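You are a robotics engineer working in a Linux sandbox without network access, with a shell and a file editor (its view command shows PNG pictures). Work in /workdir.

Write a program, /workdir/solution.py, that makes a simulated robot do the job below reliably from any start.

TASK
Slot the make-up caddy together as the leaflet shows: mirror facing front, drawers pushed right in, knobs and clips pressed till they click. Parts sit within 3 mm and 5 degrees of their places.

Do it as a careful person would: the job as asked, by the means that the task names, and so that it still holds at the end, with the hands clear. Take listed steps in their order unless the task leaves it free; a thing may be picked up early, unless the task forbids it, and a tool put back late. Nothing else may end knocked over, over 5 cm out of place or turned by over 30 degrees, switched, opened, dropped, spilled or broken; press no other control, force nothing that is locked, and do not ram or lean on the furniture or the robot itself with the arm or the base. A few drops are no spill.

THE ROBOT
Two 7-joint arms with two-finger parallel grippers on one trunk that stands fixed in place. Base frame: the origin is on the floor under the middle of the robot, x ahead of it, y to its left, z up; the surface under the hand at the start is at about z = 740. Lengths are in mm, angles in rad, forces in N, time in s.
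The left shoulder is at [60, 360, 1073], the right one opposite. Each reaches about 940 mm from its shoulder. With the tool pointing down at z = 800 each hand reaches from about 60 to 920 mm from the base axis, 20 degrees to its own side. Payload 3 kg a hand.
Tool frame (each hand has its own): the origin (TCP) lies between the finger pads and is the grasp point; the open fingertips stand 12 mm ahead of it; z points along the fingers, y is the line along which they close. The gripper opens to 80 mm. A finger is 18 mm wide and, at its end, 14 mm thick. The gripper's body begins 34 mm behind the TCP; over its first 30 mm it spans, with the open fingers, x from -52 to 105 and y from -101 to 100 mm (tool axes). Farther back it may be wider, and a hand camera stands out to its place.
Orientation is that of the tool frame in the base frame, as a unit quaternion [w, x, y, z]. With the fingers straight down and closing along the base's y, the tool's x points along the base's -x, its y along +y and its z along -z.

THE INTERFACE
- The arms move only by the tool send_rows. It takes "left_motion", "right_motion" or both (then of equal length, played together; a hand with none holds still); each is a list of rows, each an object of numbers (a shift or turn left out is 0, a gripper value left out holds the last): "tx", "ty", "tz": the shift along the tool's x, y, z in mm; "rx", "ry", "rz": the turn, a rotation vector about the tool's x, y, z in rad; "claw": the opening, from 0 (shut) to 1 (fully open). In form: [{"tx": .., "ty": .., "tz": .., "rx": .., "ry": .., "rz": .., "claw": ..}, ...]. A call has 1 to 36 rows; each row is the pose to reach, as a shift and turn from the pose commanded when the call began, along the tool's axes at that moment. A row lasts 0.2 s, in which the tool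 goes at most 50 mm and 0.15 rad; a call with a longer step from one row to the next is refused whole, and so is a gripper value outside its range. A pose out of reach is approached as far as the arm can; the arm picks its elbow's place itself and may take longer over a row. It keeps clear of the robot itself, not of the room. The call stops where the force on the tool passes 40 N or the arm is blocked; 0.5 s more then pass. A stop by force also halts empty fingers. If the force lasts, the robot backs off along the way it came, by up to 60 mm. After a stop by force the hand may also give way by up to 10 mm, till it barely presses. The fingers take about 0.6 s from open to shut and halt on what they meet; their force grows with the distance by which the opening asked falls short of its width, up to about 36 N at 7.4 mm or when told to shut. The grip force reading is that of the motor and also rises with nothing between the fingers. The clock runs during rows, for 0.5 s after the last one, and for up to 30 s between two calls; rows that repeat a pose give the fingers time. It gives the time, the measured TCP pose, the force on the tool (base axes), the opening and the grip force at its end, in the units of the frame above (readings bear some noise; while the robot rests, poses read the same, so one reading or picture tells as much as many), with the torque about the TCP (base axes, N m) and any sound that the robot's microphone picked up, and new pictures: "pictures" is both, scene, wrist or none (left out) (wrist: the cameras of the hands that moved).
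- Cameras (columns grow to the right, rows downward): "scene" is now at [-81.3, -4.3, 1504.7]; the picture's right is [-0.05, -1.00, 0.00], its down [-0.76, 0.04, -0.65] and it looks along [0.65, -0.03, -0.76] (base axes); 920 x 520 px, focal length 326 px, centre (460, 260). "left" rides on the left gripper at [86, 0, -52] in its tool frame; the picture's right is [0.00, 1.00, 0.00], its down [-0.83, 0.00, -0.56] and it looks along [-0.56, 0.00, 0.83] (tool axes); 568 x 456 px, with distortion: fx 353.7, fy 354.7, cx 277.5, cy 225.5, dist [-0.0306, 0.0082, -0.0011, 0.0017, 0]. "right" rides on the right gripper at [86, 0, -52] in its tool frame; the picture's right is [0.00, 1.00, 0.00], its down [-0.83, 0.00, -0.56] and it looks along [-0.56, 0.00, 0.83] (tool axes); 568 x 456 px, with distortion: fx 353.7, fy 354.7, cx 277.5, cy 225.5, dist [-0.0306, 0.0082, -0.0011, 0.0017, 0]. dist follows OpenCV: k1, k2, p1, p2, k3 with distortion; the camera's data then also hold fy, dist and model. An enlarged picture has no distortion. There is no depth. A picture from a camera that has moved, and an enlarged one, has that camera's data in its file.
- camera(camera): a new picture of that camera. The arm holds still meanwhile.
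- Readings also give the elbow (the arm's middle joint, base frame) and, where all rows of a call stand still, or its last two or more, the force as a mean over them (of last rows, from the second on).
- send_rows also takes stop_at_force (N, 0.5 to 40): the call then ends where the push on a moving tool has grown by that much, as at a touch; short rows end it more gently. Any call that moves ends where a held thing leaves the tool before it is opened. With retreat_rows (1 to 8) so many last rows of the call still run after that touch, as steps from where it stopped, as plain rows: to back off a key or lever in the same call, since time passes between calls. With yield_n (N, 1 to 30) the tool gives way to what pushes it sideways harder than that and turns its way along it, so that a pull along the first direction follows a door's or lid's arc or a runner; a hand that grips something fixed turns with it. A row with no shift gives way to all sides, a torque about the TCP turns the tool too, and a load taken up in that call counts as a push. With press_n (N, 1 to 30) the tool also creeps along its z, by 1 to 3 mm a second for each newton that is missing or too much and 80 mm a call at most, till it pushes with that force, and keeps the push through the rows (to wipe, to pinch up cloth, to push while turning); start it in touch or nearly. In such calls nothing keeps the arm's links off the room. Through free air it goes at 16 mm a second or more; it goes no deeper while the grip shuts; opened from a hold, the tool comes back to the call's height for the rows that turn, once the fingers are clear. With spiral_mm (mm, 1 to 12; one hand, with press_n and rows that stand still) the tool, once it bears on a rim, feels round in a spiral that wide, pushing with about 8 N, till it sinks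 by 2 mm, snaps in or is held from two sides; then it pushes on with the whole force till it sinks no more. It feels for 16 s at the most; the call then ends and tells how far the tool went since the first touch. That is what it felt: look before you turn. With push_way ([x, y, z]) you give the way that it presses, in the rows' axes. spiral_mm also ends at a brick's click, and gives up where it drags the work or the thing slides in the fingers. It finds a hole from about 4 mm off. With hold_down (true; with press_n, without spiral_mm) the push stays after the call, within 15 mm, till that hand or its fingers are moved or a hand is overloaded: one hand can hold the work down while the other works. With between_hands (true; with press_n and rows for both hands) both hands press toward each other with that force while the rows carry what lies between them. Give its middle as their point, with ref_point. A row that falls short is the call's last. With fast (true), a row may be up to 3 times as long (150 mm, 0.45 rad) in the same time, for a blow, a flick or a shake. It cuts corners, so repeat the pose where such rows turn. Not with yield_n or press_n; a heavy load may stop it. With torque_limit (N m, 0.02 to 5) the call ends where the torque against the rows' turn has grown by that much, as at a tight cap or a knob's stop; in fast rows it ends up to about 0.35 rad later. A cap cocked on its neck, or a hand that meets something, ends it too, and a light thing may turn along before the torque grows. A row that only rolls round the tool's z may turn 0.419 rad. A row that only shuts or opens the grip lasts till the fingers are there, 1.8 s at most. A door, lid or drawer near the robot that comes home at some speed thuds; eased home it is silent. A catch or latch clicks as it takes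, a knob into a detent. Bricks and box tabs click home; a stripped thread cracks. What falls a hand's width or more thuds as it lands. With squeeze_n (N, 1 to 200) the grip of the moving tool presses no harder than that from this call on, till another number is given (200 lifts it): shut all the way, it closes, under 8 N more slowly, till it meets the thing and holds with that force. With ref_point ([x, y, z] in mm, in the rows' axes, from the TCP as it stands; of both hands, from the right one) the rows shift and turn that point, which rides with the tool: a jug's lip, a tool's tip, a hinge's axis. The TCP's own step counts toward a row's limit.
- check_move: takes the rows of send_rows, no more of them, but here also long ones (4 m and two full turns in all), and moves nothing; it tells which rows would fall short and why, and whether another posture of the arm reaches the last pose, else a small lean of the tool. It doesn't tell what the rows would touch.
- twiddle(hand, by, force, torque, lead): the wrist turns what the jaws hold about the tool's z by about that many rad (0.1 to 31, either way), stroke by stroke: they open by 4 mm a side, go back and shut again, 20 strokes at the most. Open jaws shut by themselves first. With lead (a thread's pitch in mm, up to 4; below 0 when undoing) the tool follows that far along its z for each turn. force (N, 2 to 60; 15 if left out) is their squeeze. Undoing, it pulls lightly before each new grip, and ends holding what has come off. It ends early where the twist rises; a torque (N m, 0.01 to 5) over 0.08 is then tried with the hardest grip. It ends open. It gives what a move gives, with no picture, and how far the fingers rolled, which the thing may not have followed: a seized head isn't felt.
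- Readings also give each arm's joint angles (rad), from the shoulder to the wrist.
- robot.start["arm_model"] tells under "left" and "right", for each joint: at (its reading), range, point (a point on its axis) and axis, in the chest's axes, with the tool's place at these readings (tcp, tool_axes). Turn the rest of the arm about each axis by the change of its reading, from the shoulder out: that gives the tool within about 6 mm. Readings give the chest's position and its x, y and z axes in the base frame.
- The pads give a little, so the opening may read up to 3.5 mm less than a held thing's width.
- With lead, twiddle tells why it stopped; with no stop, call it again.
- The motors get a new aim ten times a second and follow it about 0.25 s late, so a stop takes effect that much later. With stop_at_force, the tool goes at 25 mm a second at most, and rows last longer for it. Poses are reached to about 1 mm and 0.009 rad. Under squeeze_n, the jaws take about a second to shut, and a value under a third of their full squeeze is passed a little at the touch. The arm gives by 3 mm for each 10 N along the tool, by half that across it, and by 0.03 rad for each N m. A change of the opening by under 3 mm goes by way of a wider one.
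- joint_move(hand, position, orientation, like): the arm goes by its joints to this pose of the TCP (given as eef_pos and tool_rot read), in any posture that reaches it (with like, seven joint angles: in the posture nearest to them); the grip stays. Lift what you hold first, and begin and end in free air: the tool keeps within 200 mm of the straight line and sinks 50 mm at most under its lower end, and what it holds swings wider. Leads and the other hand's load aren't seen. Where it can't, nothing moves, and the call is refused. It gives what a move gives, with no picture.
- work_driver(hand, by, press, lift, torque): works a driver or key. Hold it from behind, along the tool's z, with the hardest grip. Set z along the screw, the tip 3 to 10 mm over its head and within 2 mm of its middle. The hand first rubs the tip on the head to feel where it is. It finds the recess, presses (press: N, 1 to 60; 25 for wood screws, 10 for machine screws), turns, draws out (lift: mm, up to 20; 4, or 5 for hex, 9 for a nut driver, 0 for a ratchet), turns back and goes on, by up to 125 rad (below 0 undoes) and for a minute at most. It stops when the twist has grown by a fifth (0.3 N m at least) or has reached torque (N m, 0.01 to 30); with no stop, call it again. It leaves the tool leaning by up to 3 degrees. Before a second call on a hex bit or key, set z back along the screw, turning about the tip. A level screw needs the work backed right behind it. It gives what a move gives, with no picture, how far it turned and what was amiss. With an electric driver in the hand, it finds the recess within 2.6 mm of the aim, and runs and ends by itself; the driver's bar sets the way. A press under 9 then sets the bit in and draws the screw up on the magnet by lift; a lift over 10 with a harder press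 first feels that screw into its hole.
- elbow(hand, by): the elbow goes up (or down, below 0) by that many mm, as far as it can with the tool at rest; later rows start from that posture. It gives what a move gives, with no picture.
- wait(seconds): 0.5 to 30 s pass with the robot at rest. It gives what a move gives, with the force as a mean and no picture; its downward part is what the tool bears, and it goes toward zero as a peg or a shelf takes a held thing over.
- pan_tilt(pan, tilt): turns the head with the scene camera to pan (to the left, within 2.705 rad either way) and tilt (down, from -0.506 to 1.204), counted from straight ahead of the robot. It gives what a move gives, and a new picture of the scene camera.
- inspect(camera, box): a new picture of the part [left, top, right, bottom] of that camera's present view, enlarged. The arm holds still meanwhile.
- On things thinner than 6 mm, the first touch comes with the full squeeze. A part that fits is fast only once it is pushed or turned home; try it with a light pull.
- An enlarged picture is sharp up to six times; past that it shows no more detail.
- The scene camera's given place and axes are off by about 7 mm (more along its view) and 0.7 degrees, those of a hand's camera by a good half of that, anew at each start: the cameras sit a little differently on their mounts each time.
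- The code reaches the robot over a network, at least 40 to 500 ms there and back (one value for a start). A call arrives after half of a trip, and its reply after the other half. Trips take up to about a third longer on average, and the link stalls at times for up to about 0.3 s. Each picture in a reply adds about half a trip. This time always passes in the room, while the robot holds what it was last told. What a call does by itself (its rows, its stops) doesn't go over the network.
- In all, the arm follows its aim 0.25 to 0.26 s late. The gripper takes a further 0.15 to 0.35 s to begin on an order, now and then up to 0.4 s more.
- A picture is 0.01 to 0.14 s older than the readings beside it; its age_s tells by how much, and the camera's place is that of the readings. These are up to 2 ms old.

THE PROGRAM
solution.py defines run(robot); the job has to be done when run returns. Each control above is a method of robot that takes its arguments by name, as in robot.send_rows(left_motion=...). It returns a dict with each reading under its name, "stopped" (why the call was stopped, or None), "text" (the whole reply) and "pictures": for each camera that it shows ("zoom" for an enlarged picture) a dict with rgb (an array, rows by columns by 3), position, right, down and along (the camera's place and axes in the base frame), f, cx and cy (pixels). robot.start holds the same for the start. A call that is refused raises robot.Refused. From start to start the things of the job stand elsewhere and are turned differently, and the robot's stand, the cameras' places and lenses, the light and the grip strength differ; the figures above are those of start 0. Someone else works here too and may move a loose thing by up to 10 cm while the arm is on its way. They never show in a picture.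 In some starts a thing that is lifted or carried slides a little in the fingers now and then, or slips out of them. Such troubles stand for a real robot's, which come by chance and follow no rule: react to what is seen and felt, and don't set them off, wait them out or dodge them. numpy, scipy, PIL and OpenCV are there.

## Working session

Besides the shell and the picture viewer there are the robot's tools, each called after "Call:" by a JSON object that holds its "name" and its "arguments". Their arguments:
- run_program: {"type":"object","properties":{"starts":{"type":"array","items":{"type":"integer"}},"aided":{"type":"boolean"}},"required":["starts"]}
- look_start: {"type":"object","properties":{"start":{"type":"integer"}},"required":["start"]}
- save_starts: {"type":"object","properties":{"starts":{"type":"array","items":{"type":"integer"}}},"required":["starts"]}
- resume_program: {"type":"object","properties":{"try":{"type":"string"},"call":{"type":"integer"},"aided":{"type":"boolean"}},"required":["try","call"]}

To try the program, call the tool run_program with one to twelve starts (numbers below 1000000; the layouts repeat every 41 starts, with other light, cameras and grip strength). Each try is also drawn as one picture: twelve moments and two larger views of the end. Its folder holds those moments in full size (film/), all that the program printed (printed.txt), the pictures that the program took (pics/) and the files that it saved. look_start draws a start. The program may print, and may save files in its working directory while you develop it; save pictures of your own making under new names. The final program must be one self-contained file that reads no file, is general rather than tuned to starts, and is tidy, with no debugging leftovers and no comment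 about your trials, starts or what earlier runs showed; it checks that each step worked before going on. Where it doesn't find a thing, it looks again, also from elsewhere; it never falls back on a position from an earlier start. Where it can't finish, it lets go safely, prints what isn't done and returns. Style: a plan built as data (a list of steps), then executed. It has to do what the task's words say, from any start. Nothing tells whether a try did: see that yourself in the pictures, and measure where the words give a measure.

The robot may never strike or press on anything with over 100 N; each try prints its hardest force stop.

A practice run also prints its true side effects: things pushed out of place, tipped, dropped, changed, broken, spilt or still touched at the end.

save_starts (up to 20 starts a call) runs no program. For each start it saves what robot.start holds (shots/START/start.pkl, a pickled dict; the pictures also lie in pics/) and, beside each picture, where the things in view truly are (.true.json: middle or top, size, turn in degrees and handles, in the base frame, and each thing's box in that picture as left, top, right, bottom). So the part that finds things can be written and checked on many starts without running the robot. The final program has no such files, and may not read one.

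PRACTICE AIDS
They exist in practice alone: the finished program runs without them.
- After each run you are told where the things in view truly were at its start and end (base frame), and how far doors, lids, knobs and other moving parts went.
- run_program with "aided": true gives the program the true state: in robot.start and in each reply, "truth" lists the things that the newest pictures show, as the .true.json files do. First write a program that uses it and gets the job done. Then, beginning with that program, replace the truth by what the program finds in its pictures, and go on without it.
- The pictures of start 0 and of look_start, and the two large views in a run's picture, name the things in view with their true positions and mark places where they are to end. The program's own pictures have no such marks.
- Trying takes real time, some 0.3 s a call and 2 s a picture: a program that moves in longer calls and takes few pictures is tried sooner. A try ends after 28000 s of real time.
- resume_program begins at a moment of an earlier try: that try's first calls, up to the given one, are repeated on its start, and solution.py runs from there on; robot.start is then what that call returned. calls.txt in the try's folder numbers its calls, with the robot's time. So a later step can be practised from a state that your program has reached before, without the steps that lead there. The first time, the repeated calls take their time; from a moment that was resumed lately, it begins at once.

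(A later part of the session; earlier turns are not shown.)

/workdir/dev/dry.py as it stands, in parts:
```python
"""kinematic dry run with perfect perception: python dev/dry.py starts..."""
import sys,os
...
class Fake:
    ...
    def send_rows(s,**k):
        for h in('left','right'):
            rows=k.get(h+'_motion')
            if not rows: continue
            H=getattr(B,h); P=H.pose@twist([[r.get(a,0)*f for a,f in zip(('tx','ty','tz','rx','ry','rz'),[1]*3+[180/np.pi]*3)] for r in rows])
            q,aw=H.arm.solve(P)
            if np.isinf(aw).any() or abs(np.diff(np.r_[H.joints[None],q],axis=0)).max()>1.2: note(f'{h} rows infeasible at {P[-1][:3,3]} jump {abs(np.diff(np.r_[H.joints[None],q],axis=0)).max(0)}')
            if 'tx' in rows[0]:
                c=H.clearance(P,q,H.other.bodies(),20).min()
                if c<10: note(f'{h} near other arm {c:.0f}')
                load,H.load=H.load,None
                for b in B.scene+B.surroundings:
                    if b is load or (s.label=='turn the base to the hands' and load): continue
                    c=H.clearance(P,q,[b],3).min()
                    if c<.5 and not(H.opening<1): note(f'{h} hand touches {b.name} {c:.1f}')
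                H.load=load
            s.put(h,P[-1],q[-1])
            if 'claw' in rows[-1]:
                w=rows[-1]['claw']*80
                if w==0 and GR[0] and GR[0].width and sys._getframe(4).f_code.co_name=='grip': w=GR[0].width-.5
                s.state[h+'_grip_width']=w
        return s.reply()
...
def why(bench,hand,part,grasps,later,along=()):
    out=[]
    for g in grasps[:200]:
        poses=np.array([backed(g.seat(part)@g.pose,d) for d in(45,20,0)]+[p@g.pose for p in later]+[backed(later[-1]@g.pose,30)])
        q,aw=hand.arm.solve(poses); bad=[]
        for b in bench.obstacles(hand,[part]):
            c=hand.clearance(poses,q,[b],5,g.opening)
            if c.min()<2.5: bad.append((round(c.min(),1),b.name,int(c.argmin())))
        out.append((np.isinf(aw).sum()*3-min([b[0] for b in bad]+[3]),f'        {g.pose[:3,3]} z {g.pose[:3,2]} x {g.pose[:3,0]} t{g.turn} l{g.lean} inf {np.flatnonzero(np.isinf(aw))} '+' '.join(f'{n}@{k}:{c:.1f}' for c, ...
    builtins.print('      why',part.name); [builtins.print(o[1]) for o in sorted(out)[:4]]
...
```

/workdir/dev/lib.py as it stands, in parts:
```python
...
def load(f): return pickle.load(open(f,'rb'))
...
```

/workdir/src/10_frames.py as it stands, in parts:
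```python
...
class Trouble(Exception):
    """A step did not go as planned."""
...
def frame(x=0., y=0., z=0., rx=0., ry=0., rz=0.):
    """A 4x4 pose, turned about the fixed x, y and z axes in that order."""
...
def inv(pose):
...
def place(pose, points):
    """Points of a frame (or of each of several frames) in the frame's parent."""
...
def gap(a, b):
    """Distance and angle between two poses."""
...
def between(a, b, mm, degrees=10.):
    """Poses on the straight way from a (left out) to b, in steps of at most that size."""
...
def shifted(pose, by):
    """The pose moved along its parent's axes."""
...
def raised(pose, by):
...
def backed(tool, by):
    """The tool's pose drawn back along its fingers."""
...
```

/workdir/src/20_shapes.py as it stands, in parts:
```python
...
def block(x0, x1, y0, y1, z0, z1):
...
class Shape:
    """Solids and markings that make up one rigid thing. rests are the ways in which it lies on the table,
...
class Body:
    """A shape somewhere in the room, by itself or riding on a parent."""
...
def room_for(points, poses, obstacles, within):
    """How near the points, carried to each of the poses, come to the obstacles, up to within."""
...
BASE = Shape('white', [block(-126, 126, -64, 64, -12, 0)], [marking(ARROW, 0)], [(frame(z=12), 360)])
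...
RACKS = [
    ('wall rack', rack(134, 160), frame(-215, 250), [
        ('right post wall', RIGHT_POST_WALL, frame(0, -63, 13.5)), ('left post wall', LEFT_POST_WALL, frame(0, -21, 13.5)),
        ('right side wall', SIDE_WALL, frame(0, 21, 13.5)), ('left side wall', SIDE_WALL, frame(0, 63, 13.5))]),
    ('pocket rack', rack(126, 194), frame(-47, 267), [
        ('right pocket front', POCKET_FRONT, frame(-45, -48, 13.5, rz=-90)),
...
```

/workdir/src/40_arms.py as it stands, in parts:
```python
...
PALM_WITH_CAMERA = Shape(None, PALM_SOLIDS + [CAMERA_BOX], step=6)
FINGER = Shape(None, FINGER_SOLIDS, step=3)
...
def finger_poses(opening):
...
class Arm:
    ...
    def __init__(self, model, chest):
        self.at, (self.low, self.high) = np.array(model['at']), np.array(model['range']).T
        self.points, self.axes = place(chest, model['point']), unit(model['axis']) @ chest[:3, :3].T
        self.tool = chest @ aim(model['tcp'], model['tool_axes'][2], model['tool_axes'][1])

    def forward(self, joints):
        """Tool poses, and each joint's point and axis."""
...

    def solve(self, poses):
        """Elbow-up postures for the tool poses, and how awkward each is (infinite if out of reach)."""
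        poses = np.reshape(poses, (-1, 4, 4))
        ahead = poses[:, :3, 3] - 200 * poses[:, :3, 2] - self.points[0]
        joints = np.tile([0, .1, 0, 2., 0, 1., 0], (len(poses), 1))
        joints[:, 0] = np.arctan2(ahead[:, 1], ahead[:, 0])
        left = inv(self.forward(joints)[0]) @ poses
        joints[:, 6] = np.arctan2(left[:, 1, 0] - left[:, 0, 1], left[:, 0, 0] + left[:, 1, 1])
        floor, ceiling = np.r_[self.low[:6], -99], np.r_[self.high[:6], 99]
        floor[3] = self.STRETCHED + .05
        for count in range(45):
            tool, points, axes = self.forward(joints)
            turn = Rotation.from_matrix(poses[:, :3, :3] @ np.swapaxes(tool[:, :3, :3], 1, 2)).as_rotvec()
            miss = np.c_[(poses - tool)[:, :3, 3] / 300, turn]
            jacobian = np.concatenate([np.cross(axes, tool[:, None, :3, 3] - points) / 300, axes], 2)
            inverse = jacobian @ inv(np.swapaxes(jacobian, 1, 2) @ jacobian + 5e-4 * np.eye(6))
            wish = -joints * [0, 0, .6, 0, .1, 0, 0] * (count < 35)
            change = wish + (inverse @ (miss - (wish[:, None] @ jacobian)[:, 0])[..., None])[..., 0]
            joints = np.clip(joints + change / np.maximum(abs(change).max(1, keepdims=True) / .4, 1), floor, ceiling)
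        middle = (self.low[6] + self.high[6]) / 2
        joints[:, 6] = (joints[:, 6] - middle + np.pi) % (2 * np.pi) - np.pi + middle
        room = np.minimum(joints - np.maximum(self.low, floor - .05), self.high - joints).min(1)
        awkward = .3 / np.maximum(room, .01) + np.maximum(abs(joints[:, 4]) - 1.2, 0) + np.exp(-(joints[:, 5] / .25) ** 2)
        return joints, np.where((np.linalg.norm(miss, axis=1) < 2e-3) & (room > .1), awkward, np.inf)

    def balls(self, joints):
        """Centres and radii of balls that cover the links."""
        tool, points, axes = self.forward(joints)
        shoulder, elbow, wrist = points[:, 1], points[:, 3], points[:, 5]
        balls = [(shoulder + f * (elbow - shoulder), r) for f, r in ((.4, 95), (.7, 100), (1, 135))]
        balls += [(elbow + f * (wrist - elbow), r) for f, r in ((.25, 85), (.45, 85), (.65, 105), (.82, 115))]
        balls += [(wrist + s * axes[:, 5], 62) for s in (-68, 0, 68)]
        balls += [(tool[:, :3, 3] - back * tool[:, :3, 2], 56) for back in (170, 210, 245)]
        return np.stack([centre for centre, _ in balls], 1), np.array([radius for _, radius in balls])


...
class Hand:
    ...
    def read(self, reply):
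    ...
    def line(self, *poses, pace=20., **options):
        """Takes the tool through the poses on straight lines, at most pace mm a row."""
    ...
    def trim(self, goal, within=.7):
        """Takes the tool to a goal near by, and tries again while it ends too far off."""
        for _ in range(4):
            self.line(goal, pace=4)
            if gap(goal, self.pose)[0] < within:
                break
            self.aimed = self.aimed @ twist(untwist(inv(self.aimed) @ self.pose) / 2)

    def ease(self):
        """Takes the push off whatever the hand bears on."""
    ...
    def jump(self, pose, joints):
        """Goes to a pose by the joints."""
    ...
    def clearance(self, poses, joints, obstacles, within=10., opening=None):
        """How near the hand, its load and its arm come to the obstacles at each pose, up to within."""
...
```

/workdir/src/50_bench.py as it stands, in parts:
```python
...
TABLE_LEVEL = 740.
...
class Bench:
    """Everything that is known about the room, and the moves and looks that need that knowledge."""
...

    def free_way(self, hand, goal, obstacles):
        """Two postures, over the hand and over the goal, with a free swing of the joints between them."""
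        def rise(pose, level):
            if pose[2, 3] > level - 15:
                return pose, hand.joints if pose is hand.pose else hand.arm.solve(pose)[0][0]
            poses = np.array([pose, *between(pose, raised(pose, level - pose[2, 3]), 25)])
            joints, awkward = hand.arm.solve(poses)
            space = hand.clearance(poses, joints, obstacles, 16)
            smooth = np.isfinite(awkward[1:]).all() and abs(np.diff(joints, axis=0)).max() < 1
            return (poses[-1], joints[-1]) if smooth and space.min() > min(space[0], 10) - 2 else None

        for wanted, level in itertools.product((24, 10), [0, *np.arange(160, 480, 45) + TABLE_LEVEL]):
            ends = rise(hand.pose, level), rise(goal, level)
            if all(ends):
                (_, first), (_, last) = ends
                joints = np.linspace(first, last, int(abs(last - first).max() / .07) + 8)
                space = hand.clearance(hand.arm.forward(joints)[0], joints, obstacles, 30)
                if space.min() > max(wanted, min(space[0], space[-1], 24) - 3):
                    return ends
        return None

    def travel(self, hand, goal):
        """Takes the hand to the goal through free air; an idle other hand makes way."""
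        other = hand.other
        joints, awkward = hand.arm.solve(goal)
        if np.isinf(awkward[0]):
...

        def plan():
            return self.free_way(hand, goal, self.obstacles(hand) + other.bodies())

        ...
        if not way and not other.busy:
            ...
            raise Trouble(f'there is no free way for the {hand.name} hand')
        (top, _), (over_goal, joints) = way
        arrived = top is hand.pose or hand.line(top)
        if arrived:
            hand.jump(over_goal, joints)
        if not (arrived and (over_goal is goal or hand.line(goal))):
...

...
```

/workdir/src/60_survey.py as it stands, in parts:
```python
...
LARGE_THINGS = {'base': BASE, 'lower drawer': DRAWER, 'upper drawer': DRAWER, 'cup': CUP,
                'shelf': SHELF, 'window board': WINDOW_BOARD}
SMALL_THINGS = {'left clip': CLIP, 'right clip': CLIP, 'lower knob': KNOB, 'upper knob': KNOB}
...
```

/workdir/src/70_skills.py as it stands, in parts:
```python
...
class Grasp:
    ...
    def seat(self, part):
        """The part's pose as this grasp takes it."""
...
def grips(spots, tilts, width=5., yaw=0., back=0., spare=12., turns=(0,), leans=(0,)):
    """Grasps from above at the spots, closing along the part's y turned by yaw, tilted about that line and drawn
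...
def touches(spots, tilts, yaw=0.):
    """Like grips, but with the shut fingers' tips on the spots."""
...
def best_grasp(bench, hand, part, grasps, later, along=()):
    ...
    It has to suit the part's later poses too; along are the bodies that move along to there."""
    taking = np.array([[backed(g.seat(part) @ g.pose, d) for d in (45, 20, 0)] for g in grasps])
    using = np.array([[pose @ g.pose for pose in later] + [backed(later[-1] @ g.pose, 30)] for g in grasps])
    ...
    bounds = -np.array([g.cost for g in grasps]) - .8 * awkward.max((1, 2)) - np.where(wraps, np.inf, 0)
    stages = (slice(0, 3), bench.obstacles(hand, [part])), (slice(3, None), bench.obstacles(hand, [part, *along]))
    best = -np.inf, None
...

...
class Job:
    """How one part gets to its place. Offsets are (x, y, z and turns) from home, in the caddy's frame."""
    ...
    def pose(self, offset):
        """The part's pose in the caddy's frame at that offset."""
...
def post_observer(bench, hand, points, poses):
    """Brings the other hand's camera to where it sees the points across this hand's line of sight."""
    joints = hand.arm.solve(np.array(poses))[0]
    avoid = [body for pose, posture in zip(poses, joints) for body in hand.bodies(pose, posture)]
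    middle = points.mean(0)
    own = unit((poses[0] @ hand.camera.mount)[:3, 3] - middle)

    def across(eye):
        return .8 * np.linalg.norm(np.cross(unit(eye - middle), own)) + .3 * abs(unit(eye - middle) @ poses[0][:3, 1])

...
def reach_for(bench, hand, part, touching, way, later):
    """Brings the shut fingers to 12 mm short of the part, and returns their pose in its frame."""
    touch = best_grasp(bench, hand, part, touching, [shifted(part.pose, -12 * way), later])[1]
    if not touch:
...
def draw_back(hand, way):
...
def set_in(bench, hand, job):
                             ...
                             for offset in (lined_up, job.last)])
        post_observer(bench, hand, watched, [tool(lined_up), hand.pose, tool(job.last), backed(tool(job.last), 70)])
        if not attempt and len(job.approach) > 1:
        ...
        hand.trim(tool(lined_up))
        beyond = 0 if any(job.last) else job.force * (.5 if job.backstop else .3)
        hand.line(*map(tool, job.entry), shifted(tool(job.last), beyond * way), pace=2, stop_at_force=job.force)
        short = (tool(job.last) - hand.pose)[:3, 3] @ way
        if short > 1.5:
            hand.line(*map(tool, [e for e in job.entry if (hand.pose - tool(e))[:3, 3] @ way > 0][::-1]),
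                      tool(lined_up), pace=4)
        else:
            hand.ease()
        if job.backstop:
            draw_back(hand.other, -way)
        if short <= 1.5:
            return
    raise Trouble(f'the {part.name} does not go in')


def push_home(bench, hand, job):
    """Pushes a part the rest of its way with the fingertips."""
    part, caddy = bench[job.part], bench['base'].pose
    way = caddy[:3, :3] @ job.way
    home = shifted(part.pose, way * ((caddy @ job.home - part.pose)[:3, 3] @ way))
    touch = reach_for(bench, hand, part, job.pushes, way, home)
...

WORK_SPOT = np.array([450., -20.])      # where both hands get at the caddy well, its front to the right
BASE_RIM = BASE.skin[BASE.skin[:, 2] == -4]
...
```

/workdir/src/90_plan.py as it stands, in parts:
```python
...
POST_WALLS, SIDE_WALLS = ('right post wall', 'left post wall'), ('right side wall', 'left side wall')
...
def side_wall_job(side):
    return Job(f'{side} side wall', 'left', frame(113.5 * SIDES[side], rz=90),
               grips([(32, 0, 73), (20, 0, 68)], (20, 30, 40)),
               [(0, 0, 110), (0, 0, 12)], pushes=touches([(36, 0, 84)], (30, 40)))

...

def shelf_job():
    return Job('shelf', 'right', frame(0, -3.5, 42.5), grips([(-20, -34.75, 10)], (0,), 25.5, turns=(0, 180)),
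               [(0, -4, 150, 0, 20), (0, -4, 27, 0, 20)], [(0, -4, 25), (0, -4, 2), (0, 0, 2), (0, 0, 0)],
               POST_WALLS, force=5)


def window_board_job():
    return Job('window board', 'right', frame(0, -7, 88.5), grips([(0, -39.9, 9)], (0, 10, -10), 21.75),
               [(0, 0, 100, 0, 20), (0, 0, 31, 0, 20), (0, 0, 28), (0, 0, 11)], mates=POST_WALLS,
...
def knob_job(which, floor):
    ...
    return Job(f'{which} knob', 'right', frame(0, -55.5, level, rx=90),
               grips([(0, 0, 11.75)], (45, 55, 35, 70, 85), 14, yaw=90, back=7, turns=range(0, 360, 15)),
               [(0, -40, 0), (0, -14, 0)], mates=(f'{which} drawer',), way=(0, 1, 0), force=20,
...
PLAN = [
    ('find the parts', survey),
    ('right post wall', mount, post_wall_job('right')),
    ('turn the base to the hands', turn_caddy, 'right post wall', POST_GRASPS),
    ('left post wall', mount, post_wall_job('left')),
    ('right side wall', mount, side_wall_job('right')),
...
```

Call:
{"name": "resume_program", "arguments": {"try": "012_start0", "call": 39, "aided": true}}

```text
start 0: the program ran to its end; ended at 176 s after 36 calls; force stops 0; side effects: none; picture: runs/014_start0/film.png
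truly, at the start (base frame, mm): caddy base middle [478.0, -66.0, 746.0], turned -143.0 degrees; sloping side wall middle [578.0, 238.0, 792.0], turned -90.0 degrees; left post wall middle [578.0, 151.0, 830.0], turned -90.0 degrees; sloping side wall middle [578.0, 196.0, 792.0], turned -90.0 degrees; right post wall middle [578.0, 115.0, 830.0], turned -90.0 degrees; pocket front middle [701.0, 240.0, 772.0], turned 90.0 degrees; pocket divider middle [746.0, 240.0, 782.0], turned 90.0 degrees; pocket front middle [701.0, 144.0, 772.0], turned -90.0 degrees; pocket divider middle [746.0, 144.0, 782.0], turned -90.0 degrees; arched mirror middle [790.0, 192.0, 783.0], turned -90.0 degrees; long back board middle [793.0, -75.0, 788.0], turned -90.0 degrees; drawer shelf middle [726.0, -290.0, 758.0], turned -90.0 degrees; window board middle [724.0, -427.0, 758.0], turned -90.0 degrees; small drawer middle [583.0, -301.0, 759.0], turned -99.0 degrees; small drawer middle [555.0, -442.0, 759.0], turned -67.0 degrees; brush cup middle [702.0, 384.0, 790.0], turned 4.0 degrees
truly, at the end (base frame, mm): caddy base middle [478.0, -66.0, 746.0], turned -143.0 degrees; sloping side wall middle [578.0, 238.0, 792.0], turned -90.0 degrees; left post wall middle [578.0, 151.0, 830.0], turned -90.0 degrees; sloping side wall middle [578.0, 196.0, 792.0], turned -90.0 degrees; right post wall middle [578.0, 115.0, 830.0], turned -90.0 degrees; pocket front middle [701.0, 240.0, 772.0], turned 90.0 degrees; pocket divider middle [746.0, 240.0, 782.0], turned 90.0 degrees; pocket front middle [701.0, 144.0, 772.0], turned -90.0 degrees; pocket divider middle [746.0, 144.0, 782.0], turned -90.0 degrees; arched mirror middle [790.0, 192.0, 783.0], turned -90.0 degrees; long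 back board middle [793.0, -75.0, 788.0], turned -90.0 degrees; drawer shelf middle [726.0, -290.0, 758.0], turned -90.0 degrees; window board middle [724.0, -427.0, 758.0], turned -90.0 degrees; small drawer middle [583.0, -301.0, 759.0], turned -99.0 degrees; small drawer middle [555.0, -442.0, 759.0], turned -67.0 degrees; brush cup middle [702.0, 384.0, 790.0], turned 4.0 degrees
0.5   2.01  0.1   0.98  0.31] got [ 0.83  0.17 -0.46  2.01  0.09  0.99  0.32]
-40 [ 0.81  0.23 -0.45  2.05  0.12  0.9   0.3 ]
0 [ 0.81  0.17 -0.45  2.01  0.09  0.99  0.33]
-40 [ 0.8   0.22 -0.43  2.05  0.12  0.9   0.3 ]
0 [ 0.8   0.17 -0.44  2.01  0.08  0.99  0.33]
slow [ 0.79  0.22 -0.42  2.05  0.11  0.9   0.31]
rest [ 0.79  0.22 -0.42  2.05  0.11  0.9   0.31]
turn 40 True [ 0.43  0.15 -0.05  2.01  0.01  0.98  1.07] (np.float64(0.5099019513593285), np.float64(0.2403315856705776))
turn 70 True [ 0.46  0.15 -0.08  2.01  0.01  0.98  1.6 ] (np.float64(0.519615242270679), np.float64(0.20937377457362383))
turn 85 True [ 0.47  0.15 -0.09  2.01  0.02  0.98  1.85] (np.float64(0.22360679774999478), np.float64(0.17147735622068327))
turn 100 True [ 0.78  0.16 -0.41  2.01  0.08  0.98  2.07] (np.float64(0.7810249675906077), np.float64(0.11665681168378879))
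turn 115 True [ 1.52  0.43 -1.25  1.99  0.47  1.06  2.07] (np.float64(1.1489125293075364), np.float64(0.33924525323368826))
sing [ 0.06 -0.06 -0.04  2.76 -0.49 -0.18 -2.78]
30 True [ 0.01  0.04  0.09  2.78 -0.14 -0.29 -3.06] [1.  0.1] 1.5s mine [ 0.1   0.03  0.    2.78 -0.15 -0.28 -3.06]
0 True [ 0.05  0.14  0.07  2.77 -0.06 -0.38 -3.13] [0.37 0.1 ] 1.8s mine [ 0.11  0.14  0.01  2.77 -0.09 -0.38 -3.11]
-30 True [ 0.08  0.26  0.05  2.75 -0.04 -0.47 -3.15] [0.67 0.1 ] 1.5s mine [ 0.12  0.25  0.01  2.75 -0.06 -0.47 -3.13]
-60 True [ 0.09  0.37  0.04  2.72 -0.03 -0.56 -3.16] [0.22 0.1 ] 1.6s mine [ 0.12  0.37  0.01  2.72 -0.05 -0.56 -3.14]
0 True [ 0.08  0.15  0.04  2.77 -0.07 -0.39 -3.12] [0.9 0.1] 2.2s mine [ 0.11  0.14  0.01  2.77 -0.09 -0.38 -3.11]
60 True [ 0.1  -0.07 -0.05  2.77 -0.39 -0.18 -2.86] [0.66 0.17] 2.4s mine [ 0.16 -0.07 -0.1   2.77 -0.37 -0.18 -2.89]
sing [ 0.2  -0.07  0.09  2.6   1.42  0.09  1.6 ]
30 True [0.21 0.02 0.09 2.53 1.73 0.08 1.29] [1.49 0.32] 1.6s mine [ 0.29  0.02 -0.    2.53  1.74  0.09  1.28]
0 True [0.21 0.11 0.07 2.47 1.99 0.09 1.01] [0.55 0.32] 1.7s mine [ 0.29  0.11 -0.02  2.47  2.    0.11  1.01]
-30 True [ 0.31  0.19 -0.06  2.43  2.17  0.14  0.81] [1.1  0.32] 1.6s mine [ 0.31  0.19 -0.06  2.43  2.19  0.15  0.8 ]
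-60 True [ 0.34  0.27 -0.11  2.4   2.32  0.19  0.67] [1.16 0.32] 1.6s mine [ 0.33  0.28 -0.1   2.4   2.32  0.19  0.65]
0 True [ 0.28  0.11 -0.01  2.47  2.    0.1   1.01] [0.87 0.34] 2.2s mine [ 0.29  0.11 -0.02  2.47  2.    0.11  1.01]
60 True [ 0.27 -0.07  0.02  2.6   1.41  0.08  1.61] [1.15 0.32] 2.1s mine [ 0.31 -0.07 -0.02  2.6   1.43  0.08  1.59]
The caddy is assembled.
```

```bash
cd /workdir; head -14 runs/014_start0/printed.txt; grep "^#" runs/014_start0/log.txt | tail -22 | cut -c1-170 | head -9
```

```text
x [ 0.   -0.94 -0.34] z [-0.    0.34 -0.94] (array([[ 0.43,  0.54, -0.03,  1.48, -0.32,  1.28,  2.09]]), array([inf]))
-0.6 [ 0.87  0.62 -0.6   1.49  0.    1.24  1.91]
-0.3 [ 0.64  0.56 -0.3   1.49 -0.18  1.26  2.01]
0 [ 0.41  0.54 -0.    1.48 -0.33  1.28  2.1 ]
0.3 [ 0.18  0.56  0.3   1.47 -0.49  1.33  2.18]
0.6 [-0.04  0.62  0.6   1.46 -0.65  1.39  2.27]
asked [-0.1   0.17  0.5   2.01 -0.1   0.98  0.45] got [-0.07  0.17  0.47  2.01 -0.09  0.98  0.45]
-40 [-0.06  0.23  0.45  2.05 -0.13  0.9   0.47]
0 [-0.06  0.17  0.46  2.01 -0.09  0.98  0.44]
-40 [-0.05  0.22  0.45  2.05 -0.12  0.89  0.47]
0 [-0.05  0.16  0.45  2.01 -0.09  0.98  0.44]
slow [-0.04  0.22  0.44  2.05 -0.12  0.89  0.47]
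rest [-0.04  0.22  0.44  2.05 -0.12  0.89  0.47]
asked [ 0.86  0.17 -0.5   2.01  0.1   0.98  0.31] got [ 0.83  0.17 -0.46  2.01  0.09  0.99  0.32]
#53 124.8 l send_ n21 [ 0.  0. 40.]   -> [599.7 144.1 980.6] F [ 0.2  0.1 -0.9] T [0.   0.02 0.04] w 80.2  
#55 129.3 l joint n1 [0 0 0]   -> [ 600.   144.1 1020.2] F [-1.2 -0.2  0. ] T [-0.03  0.   -0.01] w 80.2  
#56 131.9 l send_ n9 [0. 0. 0.]   -> [ 600.3  144.4 1020.1] F [ 0.8 -0.5 -0.2] T [-0.02 -0.04  0.01] w 80.2  
#57 134.0 l send_ n7 [-0.  0.  0.]   -> [ 600.1  144.1 1019.5] F [ 0.4  0.6 -1. ] T [ 0.02 -0.04 -0.04] w 80.2  
#58 135.6 l send_ n4 [ 0. -0.  0.]   -> [ 600.   143.9 1019.8] F [-0.3 -0.8 -1. ] T [ 0.03 -0.03 -0.01] w 80.2  
#59 137.3 l send_ n4 [0. 0. 0.]   -> [ 600.   143.4 1019.5] F [0.1 0.7 0. ] T [ 0.    0.   -0.03] w 80.2  
#60 138.9 l send_ n4 [-0.  0.  0.]   -> [ 600.8  143.2 1020.2] F [ 0.1  0.1 -1.3] T [ 0.   -0.01  0.01] w 80.2  
#61 142.9 l joint n1 [0 0 0]   -> [ 339.4  389.6 1140.2] F [ 0.  -0.5  0.1] T [-0.02 -0.01 -0.01] w 80.2  
#62 147.6 r joint n1 [0 0 0]   -> [ 540.  -290.6  959.8] F [0.3 0.1 0.5] T [ 0.   -0.02  0.  ] w 80.0  
```

```bash
cd /workdir; python - <<'E'
p='src/40_arms.py'; s=open(p).read()
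a=s.index("    def solve("); b=s.index("    def balls(")
s=s[:a]+'''    def approach(self, joints, poses, rounds, margins, wish=0.):
        """Changes the postures as little as it takes to reach the poses. Returns them, and how awkward each is
        (infinite if its pose is out of reach). wish draws the swivel of the elbow back to the middle."""
        give = np.ones_like(joints)
        for _ in range(rounds):
            tool, points, axes = self.forward(joints)
            turn = Rotation.from_matrix(poses[:, :3, :3] @ np.swapaxes(tool[:, :3, :3], 1, 2)).as_rotvec()
            miss = np.c_[(poses - tool)[:, :3, 3] / 300, turn]
            if not wish and abs(miss).max() < 3e-4:
                break
            jacobian = np.concatenate([np.cross(axes, tool[:, None, :3, 3] - points) / 300, axes], 2)
            yielding = jacobian * give[..., None]
            inverse = yielding @ inv(np.swapaxes(jacobian, 1, 2) @ yielding + 5e-4 * np.eye(6))
            change = -wish * joints * [0, 0, .6, 0, .1, 0, 0]
            change += (inverse @ (miss - (change[:, None] @ jacobian)[:, 0])[..., None])[..., 0]
            wanted = joints + change / np.maximum(abs(change).max(1, keepdims=True) / .4, 1)
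            joints = np.clip(wanted, self.low + margins, self.high - margins)
            give = np.where(wanted == joints, np.minimum(give * 2, 1), .02)
        room = np.minimum(joints - self.low, self.high - joints).min(1)
        awkward = (.3 / np.maximum(room, .05) + joints[:, 2] ** 2 + np.maximum(abs(joints[:, 4]) - 1.2, 0)
                   + np.exp(-(joints[:, 5] / .25) ** 2))
        return joints, np.where((np.linalg.norm(miss, axis=1) < 2e-3) & (abs(joints[:, 2]) < 1), awkward, np.inf)

    def solve(self, poses):
        """Elbow-up postures for the tool poses, and how awkward each is."""
        poses = np.reshape(poses, (-1, 4, 4))
        ahead = poses[:, :3, 3] - 200 * poses[:, :3, 2] - self.points[0]
        joints = np.tile([0, .1, 0, 2., 0, 1., 0], (len(poses), 1))
        joints[:, 0] = np.arctan2(ahead[:, 1], ahead[:, 0])
        left = inv(self.forward(joints)[0]) @ poses
        joints[:, 6] = np.arctan2(left[:, 1, 0] - left[:, 0, 1], left[:, 0, 0] + left[:, 1, 1])
        joints = self.approach(joints, poses, 22, np.r_[[.1] * 6, -99], wish=1)[0]
        middle = (self.low[6] + self.high[6]) / 2
        joints[:, 6] = (joints[:, 6] - middle + np.pi) % (2 * np.pi) - np.pi + middle
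        return self.approach(joints, poses, 14, np.r_[[.1] * 6, .18])

    def follow(self, paths, joints=None):
        """The postures, and how awkward each is, along paths of tool poses; joints are those to begin with."""
        joints, awkward = self.solve(paths[:, 0]) if joints is None else (joints, np.zeros(len(joints)))
        stages = [(joints, awkward)]
        for poses in np.swapaxes(paths, 0, 1)[1:]:
            stages.append(self.approach(stages[-1][0], poses, 12, .07))
        return tuple(np.stack(results, 1) for results in zip(*stages))

'''+s[b:]
s=s.replace("""        self.points, self.axes = place(chest""","""        self.low[3] = self.STRETCHED - .05
        self.points, self.axes = place(chest""")
s=s.replace("if gap(goal, self.pose)[0] < within:","if np.all(np.less(gap(goal, self.pose), (within, .25))):")
open(p,'w').write(s)
p='src/50_bench.py'; s=open(p).read()
a=s.index("        def rise("); b=s.index("            if all(ends):")
s=s[:a]+'''        def rise(pose, joints, level):
            if pose[2, 3] > level - 15:
                return pose, joints
            poses = np.array([pose, *between(pose, raised(pose, level - pose[2, 3]), 25)])
            (joints,), (awkward,) = hand.arm.follow(poses[None], joints[None])
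            space = hand.clearance(poses, joints, obstacles, 16)
            return (poses[-1], joints[-1]) if np.isfinite(awkward).all() and space.min() > min(space[0], 10) - 2 else None

        for wanted, level in itertools.product((24, 10), [0, *np.arange(160, 480, 45) + TABLE_LEVEL]):
            ends = rise(hand.pose, hand.joints, level), rise(goal, posture, level)
'''+s[b:]
s=s.replace("def free_way(self, hand, goal, obstacles):","def free_way(self, hand, goal, posture, obstacles):").replace("self.free_way(hand, goal, self","self.free_way(hand, goal, joints[0], self")
s=s.replace("""        (top, _), (over_goal, joints) = way""","""        (top, _), (over_goal, posture) = way""").replace("hand.jump(over_goal, joints)","hand.jump(over_goal, posture)")
open(p,'w').write(s)
p='src/70_skills.py'; s=open(p).read()
a=s.index("    taking = np.array("); b=s.index("    stages = (slice")
s=s[:a]+'''    taking = np.array([[backed(g.seat(part) @ g.pose, d) for d in (70, 25, 0)] for g in grasps])
    using = np.array([[pose @ g.pose for pose in later] + [backed(later[-1] @ g.pose, 30)] for g in grasps])
    poses = np.concatenate([taking, using], 1)
    legs = [poses] if np.allclose(later[0], part.pose) else [taking, using]
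    joints, awkward = (np.concatenate(results, 1) for results in zip(*map(hand.arm.follow, legs)))
    bounds = -np.array([g.cost for g in grasps]) - .8 * awkward.max(1)
'''+s[b:]
s=s.replace("[shifted(part.pose, -12 * way), later])","[part.pose, later])")
s=s.replace("joints = hand.arm.solve(np.array(poses))[0]","joints = hand.arm.follow(np.array([[hand.pose, *poses]]), hand.joints[None])[0][0, 1:]")
s=s.replace("[tool(lined_up), hand.pose, tool(job.last)","[hand.pose, tool(lined_up), tool(job.last)").replace("(poses[0] @ hand.camera.mount)","(hand.pose @ hand.camera.mount)").replace("poses[0][:3, 1]","hand.pose[:3, 1]")
open(p,'w').write(s)
p='dev/dry.py'; s=open(p).read()
s=s.replace("q,aw=H.arm.solve(P)\n","(q,),(aw,)=H.arm.follow(np.array([[H.pose,*P]]),H.joints[None]); q,aw=q[1:],aw[1:]\n")
s=s.replace("q,aw=hand.arm.solve(poses); bad=[]","q,aw=[np.concatenate(r,1)[0] for r in zip(*map(hand.arm.follow,[poses[None,:3],poses[None,3:]]))]; bad=[]").replace("for d in(45,20,0)","for d in(70,25,0)")
open(p,'w').write(s)
E
cat > dev/t9.py <<'E'
exec(open('/workdir/dev/lib.py').read())
bodies=[Body(st[0],[s for r in RACKS for n,s,_ in r[3] if n==st[0]][0],st[2].home) for st in PLAN[1:11] if st[1] is mount]
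skin=np.vstack([PALM_WITH_CAMERA.skin]+[place(f,FINGER.skin) for f in finger_poses(37.5)])
out=[]
for x,tilt,roll,h,drop,spin,z in itertools.product((-20.5,-19),(0,3,6,9),(16,20),(27,31),(0,2,3),(0,1),(10,)):
    g=grips([(x,-34.75,z)],(tilt,),25.5)[spin]; J=Job('s','r',frame(0,-3.5,42.5),[],[])
    P=np.array([J.pose(o)@g.pose for o in [(0,-4,60,0,roll),(0,-4,45,0,roll),(0,-4,h,0,roll),(0,-4,h-2),(0,0,drop)]])
    c=room_for(skin,P,bodies,6); out.append((c.min().round(1),roll,x,tilt,h,drop,spin,c))
for r in (16,20):
  for d in (0,2,3):
    for o in sorted([o for o in out if o[1]==r and o[5]==d],key=lambda o:-o[0])[:2]: print(o)
E
python dev/t9.py
```

```text
(np.float64(0.0), 16, -20.5, 6, 27, 0, 0, array([6.  , 5.82, 0.49, 1.57, 0.  ]))
(np.float64(0.0), 16, -20.5, 6, 27, 0, 1, array([6.  , 5.82, 0.49, 1.57, 0.  ]))
(np.float64(0.5), 16, -20.5, 6, 27, 2, 0, array([6.  , 5.82, 0.49, 1.57, 1.57]))
(np.float64(0.5), 16, -20.5, 6, 27, 2, 1, array([6.  , 5.82, 0.49, 1.57, 1.57]))
(np.float64(0.5), 16, -20.5, 6, 27, 3, 0, array([6.  , 5.82, 0.49, 1.57, 1.57]))
(np.float64(0.5), 16, -20.5, 6, 27, 3, 1, array([6.  , 5.82, 0.49, 1.57, 1.57]))
(np.float64(-0.9), 20, -19, 3, 31, 0, 0, array([ 6.  ,  2.88, -0.92, -0.5 , -0.5 ]))
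(np.float64(-0.9), 20, -19, 3, 31, 0, 1, array([ 6.  ,  2.88, -0.92, -0.5 , -0.5 ]))
(np.float64(-0.9), 20, -19, 3, 31, 2, 0, array([ 6.  ,  2.88, -0.92, -0.5 , -0.5 ]))
(np.float64(-0.9), 20, -19, 3, 31, 2, 1, array([ 6.  ,  2.88, -0.92, -0.5 , -0.5 ]))
(np.float64(-0.9), 20, -19, 3, 31, 3, 0, array([ 6.  ,  2.88, -0.92, -0.5 , -0.5 ]))
(np.float64(-0.9), 20, -19, 3, 31, 3, 1, array([ 6.  ,  2.88, -0.92, -0.5 , -0.5 ]))
```

```bash
cd /workdir; python - <<'E'
p='src/90_plan.py'; s=open(p).read()
a=s.index("def shelf_job"); b=s.index("def window_board_job")
s=s[:a]+'''def shelf_job():
    return Job('shelf', 'right', frame(0, -3.5, 42.5),
               grips([(x, -34.75, 8) for x in (-20.5, 20.5)], (0,), 25.5, turns=(0, 180)), [(0, -42, 78, 0, 20)],
               [(0, -42, 24, 0, 20), (0, -42, 20), (0, -42, 0), (0, -36, 0)], POST_WALLS, (0, 1, 0), 5,
               touches([(0, -47.5, 2.5)], (-60, -50), yaw=90))


'''+s[b:]
open(p,'w').write(s)
p='src/70_skills.py'; s=open(p).read()
a=s.index("        beyond = 0 if any"); b=s.index("def push_home")
s=s[:a]+'''        beyond = 0 if any(job.last) else job.force * (.5 if job.backstop else .3)
        passed = [hand.aimed]
        for pose in (*map(tool, job.entry[:-1]), shifted(tool(job.last), beyond * way)):
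            if not hand.line(pose, pace=2, stop_at_force=job.force):
                break
            passed.append(pose)
        missing = (tool(job.last) - hand.pose)[:3, 3]
        arrived = np.linalg.norm(missing - way * min(missing @ way, 0)) < 2.5
        if arrived:
            hand.ease()
        else:
            hand.line(*passed[:len(job.entry) or 1][::-1], pace=4)
        if job.backstop:
            draw_back(hand.other, -way)
        if arrived:
            return
    raise Trouble(f'the {part.name} does not go in')


'''+s[b:]
s=s.replace("np.array([450., -20.])","np.array([470., -20.])")
open(p,'w').write(s)
E
(python dev/dry.py 0 2 -w -p > /tmp/d0.txt 2>&1 &  python dev/dry.py 1 3 -w -p > /tmp/d1.txt 2>&1; wait); cat /tmp/d0.txt /tmp/d1.txt | cut -c1-180
```

```text
== start 0
   TROUBLE left post wall : there is no free way for the right hand
     left right divider -5.6 0.1s [ 1.5  0.  64. ] z [-0.34  0.   -0.94] x [ 0.94 -0.   -0.34] turn 0 lean 0
      why right divider
        [ 1.5  0.  64. ] z [-0.34  0.   -0.94] x [ 0.94 -0.   -0.34] t0 l0 inf [] 
        [ 1.5  0.  64. ] z [-0.34  0.   -0.94] x [-0.94  0.    0.34] t0 l0 inf [] right post wall@6:-1.4
      why left divider
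        [ 1.5  0.  64. ] z [-0.34  0.   -0.94] x [ 0.94 -0.   -0.34] t0 l0 inf [] cup@2:-1.0
        [ 1.5  0.  64. ] z [-0.34  0.   -0.94] x [-0.94  0.    0.34] t0 l0 inf [] left post wall@6:-1.4
   TROUBLE left divider : there is no room to grip the left divider
      why shelf
        [-20.5  -34.75   8.  ] z [ 0.  0. -1.] x [-1.  0. -0.] t0 l0 inf [] left post wall@6:0.5
        [-20.5  -34.75   8.  ] z [-0.  0. -1.] x [ 1. -0. -0.] t0 l0 inf [] left post wall@6:0.5
        [ 20.5  -34.75   8.  ] z [ 0.  0. -1.] x [-1.  0. -0.] t0 l0 inf [] right post wall@3:-2.2
        [ 20.5  -34.75   8.  ] z [-0.  0. -1.] x [ 1. -0. -0.] t0 l0 inf [] right post wall@3:-2.2
   TROUBLE shelf : there is no room to grip the shelf
      why left clip
        [ 0.   0.  15.5] z [ 0.    0.26 -0.97] x [-0.   -0.97 -0.26] t180 l0 inf [] right divider@2:-2.2 right pocket front@2:-2.2 right side wall@2:-2.2 table@2:2.4
        [ 0.   0.  15.5] z [ 0.    0.26 -0.97] x [0.   0.97 0.26] t180 l0 inf [] right divider@2:-2.2 right pocket front@2:-2.2 right side wall@2:-2.2 table@2:2.4
        [ 0.   0.  15.5] z [-0.   -0.26 -0.97] x [ 0.    0.97 -0.26] t0 l0 inf [] right divider@2:-2.2 right pocket front@2:-2.2 right side wall@2:-2.2 table@2:2.4
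        [ 0.   0.  15.5] z [-0.   -0.26 -0.97] x [-0.   -0.97  0.26] t0 l0 inf [] right divider@2:-2.2 right pocket front@2:-2.2 right side wall@2:-2.2 table@2:2.4
   TROUBLE left clip : there is no room to grip the left clip
   site [470. -20.   0.] calls 453 44s
== start 2
     left right divider -5.6 0.1s [ 1.5  0.  64. ] z [-0.34  0.   -0.94] x [ 0.94 -0.   -0.34] turn 0 lean 0
      why right divider
        [ 1.5  0.  64. ] z [-0.34  0.   -0.94] x [ 0.94 -0.   -0.34] t0 l0 inf [] 
        [ 1.5  0.  64. ] z [-0.34  0.   -0.94] x [-0.94  0.    0.34] t0 l0 inf [] right post wall@6:-1.4
      why left divider
        [ 4.45  0.   76.22] z [-0.34  0.   -0.94] x [-0.94  0.    0.34] t0 l0 inf [0 1 2 3 4 5] 
        [ 4.45 -0.   76.22] z [-0.34  0.   -0.94] x [ 0.94 -0.   -0.34] t0 l0 inf [0 1 2 3 4 5] 
   TROUBLE left divider : there is no room to push on the left divider
      why shelf
        [-20.5  -34.75   8.  ] z [ 0.  0. -1.] x [-1.  0. -0.] t0 l0 inf [] left post wall@6:0.5
        [-20.5  -34.75   8.  ] z [-0.  0. -1.] x [ 1. -0. -0.] t0 l0 inf [] left post wall@6:0.5
        [ 20.5  -34.75   8.  ] z [ 0.  0. -1.] x [-1.  0. -0.] t0 l0 inf [] right post wall@3:-2.2
        [ 20.5  -34.75   8.  ] z [-0.  0. -1.] x [ 1. -0. -0.] t0 l0 inf [] right post wall@3:-2.2
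   TROUBLE shelf : there is no room to grip the shelf
   TROUBLE upper drawer : there is no free way for the right hand
      why upper knob
        [ 0.    4.02 17.48] z [-0.   -0.57 -0.82] x [ 0.    0.82 -0.57] t0 l0 inf [0 1 2] table@1:-30.0 back rack@1:-24.8 leaflet@0:-13.4 right clip@1:-3.3
        [ 0.    4.02 17.48] z [-0.   -0.57 -0.82] x [ 0.    0.82 -0.57] t315 l0 inf [0 1 2] table@1:-30.0 left clip@2:-12.3 back rack@2:-11.0 leaflet@1:-0.6
        [ 0.    4.02 17.48] z [-0.   -0.57 -0.82] x [ 0.    0.82 -0.57] t330 l0 inf [0 1 2] table@1:-30.0 back rack@0:-12.3 left clip@2:-6.5 leaflet@1:-0.6
        [ 0.    4.02 17.48] z [-0.   -0.57 -0.82] x [ 0.    0.82 -0.57] t345 l0 inf [0 1 2] table@1:-30.0 back rack@2:-17.6 leaflet@0:-9.9 right clip@2:1.8
   TROUBLE upper knob : there is no room to grip the upper knob
      why left clip
        [ 0.   0.  15.5] z [-0.   -0.5  -0.87] x [-0.   -0.87  0.5 ] t0 l0 inf [] right pocket front@2:1.7 right side wall@2:2.0 table@2:2.1
        [ 0.   0.  15.5] z [ 0.    0.5  -0.87] x [0.   0.87 0.5 ] t180 l0 inf [] mirror@5:0.3 right pocket front@2:1.7 right side wall@2:2.0 table@2:2.1
        [ 0.   0.  15.5] z [ 0.    0.26 -0.97] x [-0.   -0.97 -0.26] t0 l0 inf [] right side wall@2:-0.5 right pocket front@2:1.3 table@2:2.4
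        [ 0.   0.  15.5] z [ 0.    0.26 -0.97] x [0.   0.97 0.26] t0 l0 inf [] right side wall@2:-0.5 right pocket front@2:1.3 table@2:2.4
   site [470. -50.  -0.] calls 465 76s
== start 1
   TROUBLE left post wall : there is no free way for the right hand
      why right side wall
        [32.  0. 73.] z [-0.64  0.   -0.77] x [-0.77  0.    0.64] t0 l0 inf [0] 
        [32.  0. 73.] z [-0.5   0.   -0.87] x [ 0.87 -0.   -0.5 ] t0 l0 inf [] right post wall@5:-0.2
        [32.  0. 73.] z [-0.5   0.   -0.87] x [-0.87  0.    0.5 ] t0 l0 inf [] right post wall@5:-0.2
        [20.  0. 68.] z [-0.34  0.   -0.94] x [ 0.94 -0.   -0.34] t0 l0 inf [] right post wall@6:-1.5
   TROUBLE right side wall : there is no room to grip the right side wall
      why left side wall
        [32.  0. 73.] z [-0.64  0.   -0.77] x [-0.77  0.    0.64] t0 l0 inf [0] 
        [32.  0. 73.] z [-0.5   0.   -0.87] x [ 0.87 -0.   -0.5 ] t0 l0 inf [] left post wall@5:-0.2
        [32.  0. 73.] z [-0.5   0.   -0.87] x [-0.87  0.    0.5 ] t0 l0 inf [] left post wall@5:-0.2
        [20.  0. 68.] z [-0.34  0.   -0.94] x [ 0.94 -0.   -0.34] t0 l0 inf [] left post wall@5:-1.5
   TROUBLE left side wall : there is no room to grip the left side wall
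     left right divider -5.6 0.1s [ 1.5  0.  64. ] z [-0.34  0.   -0.94] x [ 0.94 -0.   -0.34] turn 0 lean 0
      why right divider
        [ 1.5  0.  64. ] z [-0.34  0.   -0.94] x [ 0.94 -0.   -0.34] t0 l0 inf [] 
        [ 1.5  0.  64. ] z [-0.34  0.   -0.94] x [-0.94  0.    0.34] t0 l0 inf [] right post wall@6:-1.4
      why left divider
        [ 4.45  0.   76.22] z [-0.34  0.   -0.94] x [-0.94  0.    0.34] t0 l0 inf [0 1 2 3 4 5] 
        [ 4.45 -0.   76.22] z [-0.34  0.   -0.94] x [ 0.94 -0.   -0.34] t0 l0 inf [0 1 2 3 4 5] 
   TROUBLE left divider : there is no room to push on the left divider
      why shelf
        [-20.5  -34.75   8.  ] z [ 0.  0. -1.] x [-1.  0. -0.] t0 l0 inf [] left post wall@6:0.5
        [-20.5  -34.75   8.  ] z [-0.  0. -1.] x [ 1. -0. -0.] t0 l0 inf [] left post wall@6:0.5
        [ 20.5  -34.75   8.  ] z [ 0.  0. -1.] x [-1.  0. -0.] t0 l0 inf [] right post wall@3:-2.2
        [ 20.5  -34.75   8.  ] z [-0.  0. -1.] x [ 1. -0. -0.] t0 l0 inf [] right post wall@3:-2.2
   TROUBLE shelf : there is no room to grip the shelf
      why upper knob
        [ 0.    6.97 12.36] z [-0.   -1.   -0.09] x [-0.   -0.09  1.  ] t75 l0 inf [] table@2:-5.3 right post wall@2:-3.9 window board@1:-2.5 right divider@2:-2.3
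        [ 0.    6.97 12.36] z [-0.   -1.   -0.09] x [-0.   -0.09  1.  ] t60 l0 inf [] table@2:-11.4 right pocket front@2:-2.3 window board@1:-2.0 upper drawer@5:2.2
        [ 0.    6.58 14.14] z [-0.   -0.94 -0.34] x [-0.   -0.34  0.94] t60 l0 inf [] table@2:-12.5 base@2:-2.9 right post wall@1:-2.5 right pocket front@1:-2.4
        [ 0.    6.58 14.14] z [-0.   -0.94 -0.34] x [ 0.    0.34 -0.94] t90 l0 inf [] left post wall@2:-12.6 right post wall@2:-5.7 back board@1:-2.5 right side wall@2:-2.5
   TROUBLE upper knob : there is no room to grip the upper knob
      why right clip
        [ 0.   0.  15.5] z [ 0.    0.26 -0.97] x [-0.   -0.97 -0.26] t0 l0 inf [] mirror@2:-5.3 table@2:2.4
        [ 0.   0.  15.5] z [ 0.    0.26 -0.97] x [0.   0.97 0.26] t0 l0 inf [] mirror@2:-5.3 table@2:2.4
        [ 0.   0.  15.5] z [-0.   -0.26 -0.97] x [ 0.    0.97 -0.26] t180 l0 inf [] mirror@2:-5.3 table@2:2.4
        [ 0.   0.  15.5] z [-0.   -0.26 -0.97] x [-0.   -0.97  0.26] t180 l0 inf [] mirror@2:-5.3 table@2:2.4
   TROUBLE right clip : there is no room to grip the right clip
      why left clip
        [ 0.   0.  15.5] z [ 0.    0.26 -0.97] x [-0.   -0.97 -0.26] t0 l0 inf [] back rack@2:0.2 table@2:2.4
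        [ 0.   0.  15.5] z [ 0.    0.26 -0.97] x [0.   0.97 0.26] t0 l0 inf [] back rack@2:0.2 table@2:2.4
        [ 0.   0.  15.5] z [-0.   -0.26 -0.97] x [ 0.    0.97 -0.26] t180 l0 inf [] back rack@2:0.2 table@2:2.4
        [ 0.   0.  15.5] z [-0.   -0.26 -0.97] x [-0.   -0.97  0.26] t180 l0 inf [] back rack@2:0.2 table@2:2.4
   TROUBLE left clip : there is no room to grip the left clip
   site [470. -20.   0.] calls 357 67s
== start 3
     left right divider -5.6 0.1s [ 1.5  0.  64. ] z [-0.34  0.   -0.94] x [ 0.94 -0.   -0.34] turn 0 lean 0
      why right divider
        [ 1.5  0.  64. ] z [-0.34  0.   -0.94] x [ 0.94 -0.   -0.34] t0 l0 inf [] 
        [ 1.5  0.  64. ] z [-0.34  0.   -0.94] x [-0.94  0.    0.34] t0 l0 inf [] right post wall@6:-1.4
      why left divider
        [ 4.45  0.   76.22] z [-0.34  0.   -0.94] x [-0.94  0.    0.34] t0 l0 inf [0 1 2 3 4 5] 
        [ 4.45 -0.   76.22] z [-0.34  0.   -0.94] x [ 0.94 -0.   -0.34] t0 l0 inf [0 1 2 3 4 5] 
   TROUBLE left divider : there is no room to push on the left divider
      why shelf
        [-20.5  -34.75   8.  ] z [ 0.  0. -1.] x [-1.  0. -0.] t0 l0 inf [] left post wall@6:0.5
        [-20.5  -34.75   8.  ] z [-0.  0. -1.] x [ 1. -0. -0.] t0 l0 inf [] left post wall@6:0.5
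        [ 20.5  -34.75   8.  ] z [ 0.  0. -1.] x [-1.  0. -0.] t0 l0 inf [] right post wall@3:-2.2
        [ 20.5  -34.75   8.  ] z [-0.  0. -1.] x [ 1. -0. -0.] t0 l0 inf [] right post wall@3:-2.2
   TROUBLE shelf : there is no room to grip the shelf
   site [ 470. -100.   -0.] calls 516 55s
```

```bash
cd /workdir; python - <<'E'
p='src/90_plan.py'; s=open(p).read()
s=s.replace("grips([(32, 0, 73), (20, 0, 68)], (20, 30, 40))","grips([(38, 0, 75), (47, 0, 75)], (30, 20))").replace("touches([(36, 0, 84)], (30, 40))","touches([(40, 0, 84)], (30, 20))")
s=s.replace("grips([(x, -34.75, 8) for x in (-20.5, 20.5)], (0,), 25.5","grips([(-20.5, -34.75, 8)], (3,), 25.5")
s=s.replace("grips([(0, 0, 11.75)], (45, 55, 35, 70, 85), 14, yaw=90, back=7, turns=range(0, 360, 15)),","""grips([(0, 0, 11.75)], (45, 35, 55), 14, yaw=90, back=7, turns=range(0, 360, 15))
               + grips([(0, 0, 11.75)], (85, 66), 14, yaw=90, back=9, turns=(90, 270)),""")
open(p,'w').write(s)
E
cat > dev/t10.py <<'E'
exec(open('/workdir/dev/lib.py').read())
class R: start=load('shots/0/start.pkl')
b=Bench(R); shapes={n:s for r in RACKS for n,s,_ in r[3]}|LARGE_THINGS|SMALL_THINGS
placed=[Body('base',BASE,frame()),Body('table',Shape(None,[block(-500,500,-500,500,-50,-12)],step=0),frame())]; items=[]
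def free(P,op): return room_for(np.vstack([PALM_WITH_CAMERA.skin]+[place(f,FINGER.skin) for f in finger_poses(op)]),P,placed,5).min()>.7
for st in PLAN[1:]:
    if st[1] is not mount: continue
    j=st[2]; later=[j.pose(o) for o in (*j.approach,*j.entry,j.last)]
    gs=[g for g in j.grasps if g.turn==j.grasps[0].turn and not g.lean]
    if j.part=='back board': gs=[g for g in gs if abs(g.pose[0,3])>50]
    P=[np.array([p@g.pose for p in later]) for g in gs]; P=[p for p,g in zip(P,gs) if free(p,g.opening)]; items.append((j.part,j.hand,np.array(P)))
    for nm,gs,h,pose in (('push',j.pushes,j.hand,j.home),('stop',j.backstop,'left',frame(y=47))):
        P=[np.array([backed(pose@g.pose,d) for d in (50,0)]) for g in gs]; P=[p for p in P if free(p,0)]
        if gs and (nm=='stop' or 'drawer' in j.part or j.part=='shelf'): items.append((j.part+' '+nm,h,np.array(P)))
    placed.append(Body(j.part,shapes[j.part],j.home))
print([(n,len(P)) for n,h,P in items])
xs=(410,440,470,500,530); ys=(20,-30,-80,-130)
for yaw in(-30,-15,0,15,30):
    S=np.array([frame(x,y,752,rz=yaw) for y in ys for x in xs]); res=[]
    for n,h,P in items:
        A=S[:,None,None]@P[None]; aw=getattr(b,h).arm.follow(A.reshape(-1,*P.shape[1:]))[1].max(1).reshape(len(S),-1).min(1); res.append(aw)
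    res=np.array(res); print('yaw',yaw)
    for r in range(len(ys)): print('  y',ys[r],' | '.join(f'{xs[c]}:{res[:,r*len(xs)+c].max():4.1f} {items[res[:,r*len(xs)+c].argmax()][0][:14]:14s}' for c in range(len(xs))))
E
python dev/t10.py
```

```text
[('right post wall', 6), ('left post wall', 6), ('right side wall', 6), ('left side wall', 6), ('back board', 8), ('right pocket front', 1), ('left pocket front', 1), ('right divider', 1), ('left divider', 1), ('shelf', 2), ('shelf push', 3), ('window board', 4), ('lower drawer', 6), ('lower drawer push', 4), ('upper drawer', 10), ('upper drawer push', 4), ('lower knob', 3), ('lower knob stop', 0), ('upper knob', 6), ('upper knob stop', 0), ('mirror', 6), ('right clip', 8), ('left clip', 8), ('cup', 3)]Traceback (most recent call last):
  File "/workdir/dev/t10.py", line 21, in <module>
    A=S[:,None,None]@P[None]; aw=getattr(b,h).arm.follow(A.reshape(-1,*P.shape[1:]))[1].max(1).reshape(len(S),-1).min(1); res.append(aw)
      ~~~~~~~~~~~~~~^~~~~~~~
ValueError: matmul: Input operand 1 has a mismatch in its core dimension 0, with gufunc signature (n?,k),(k,m?)->(n?,m?) (size 1 is different from 4)
```

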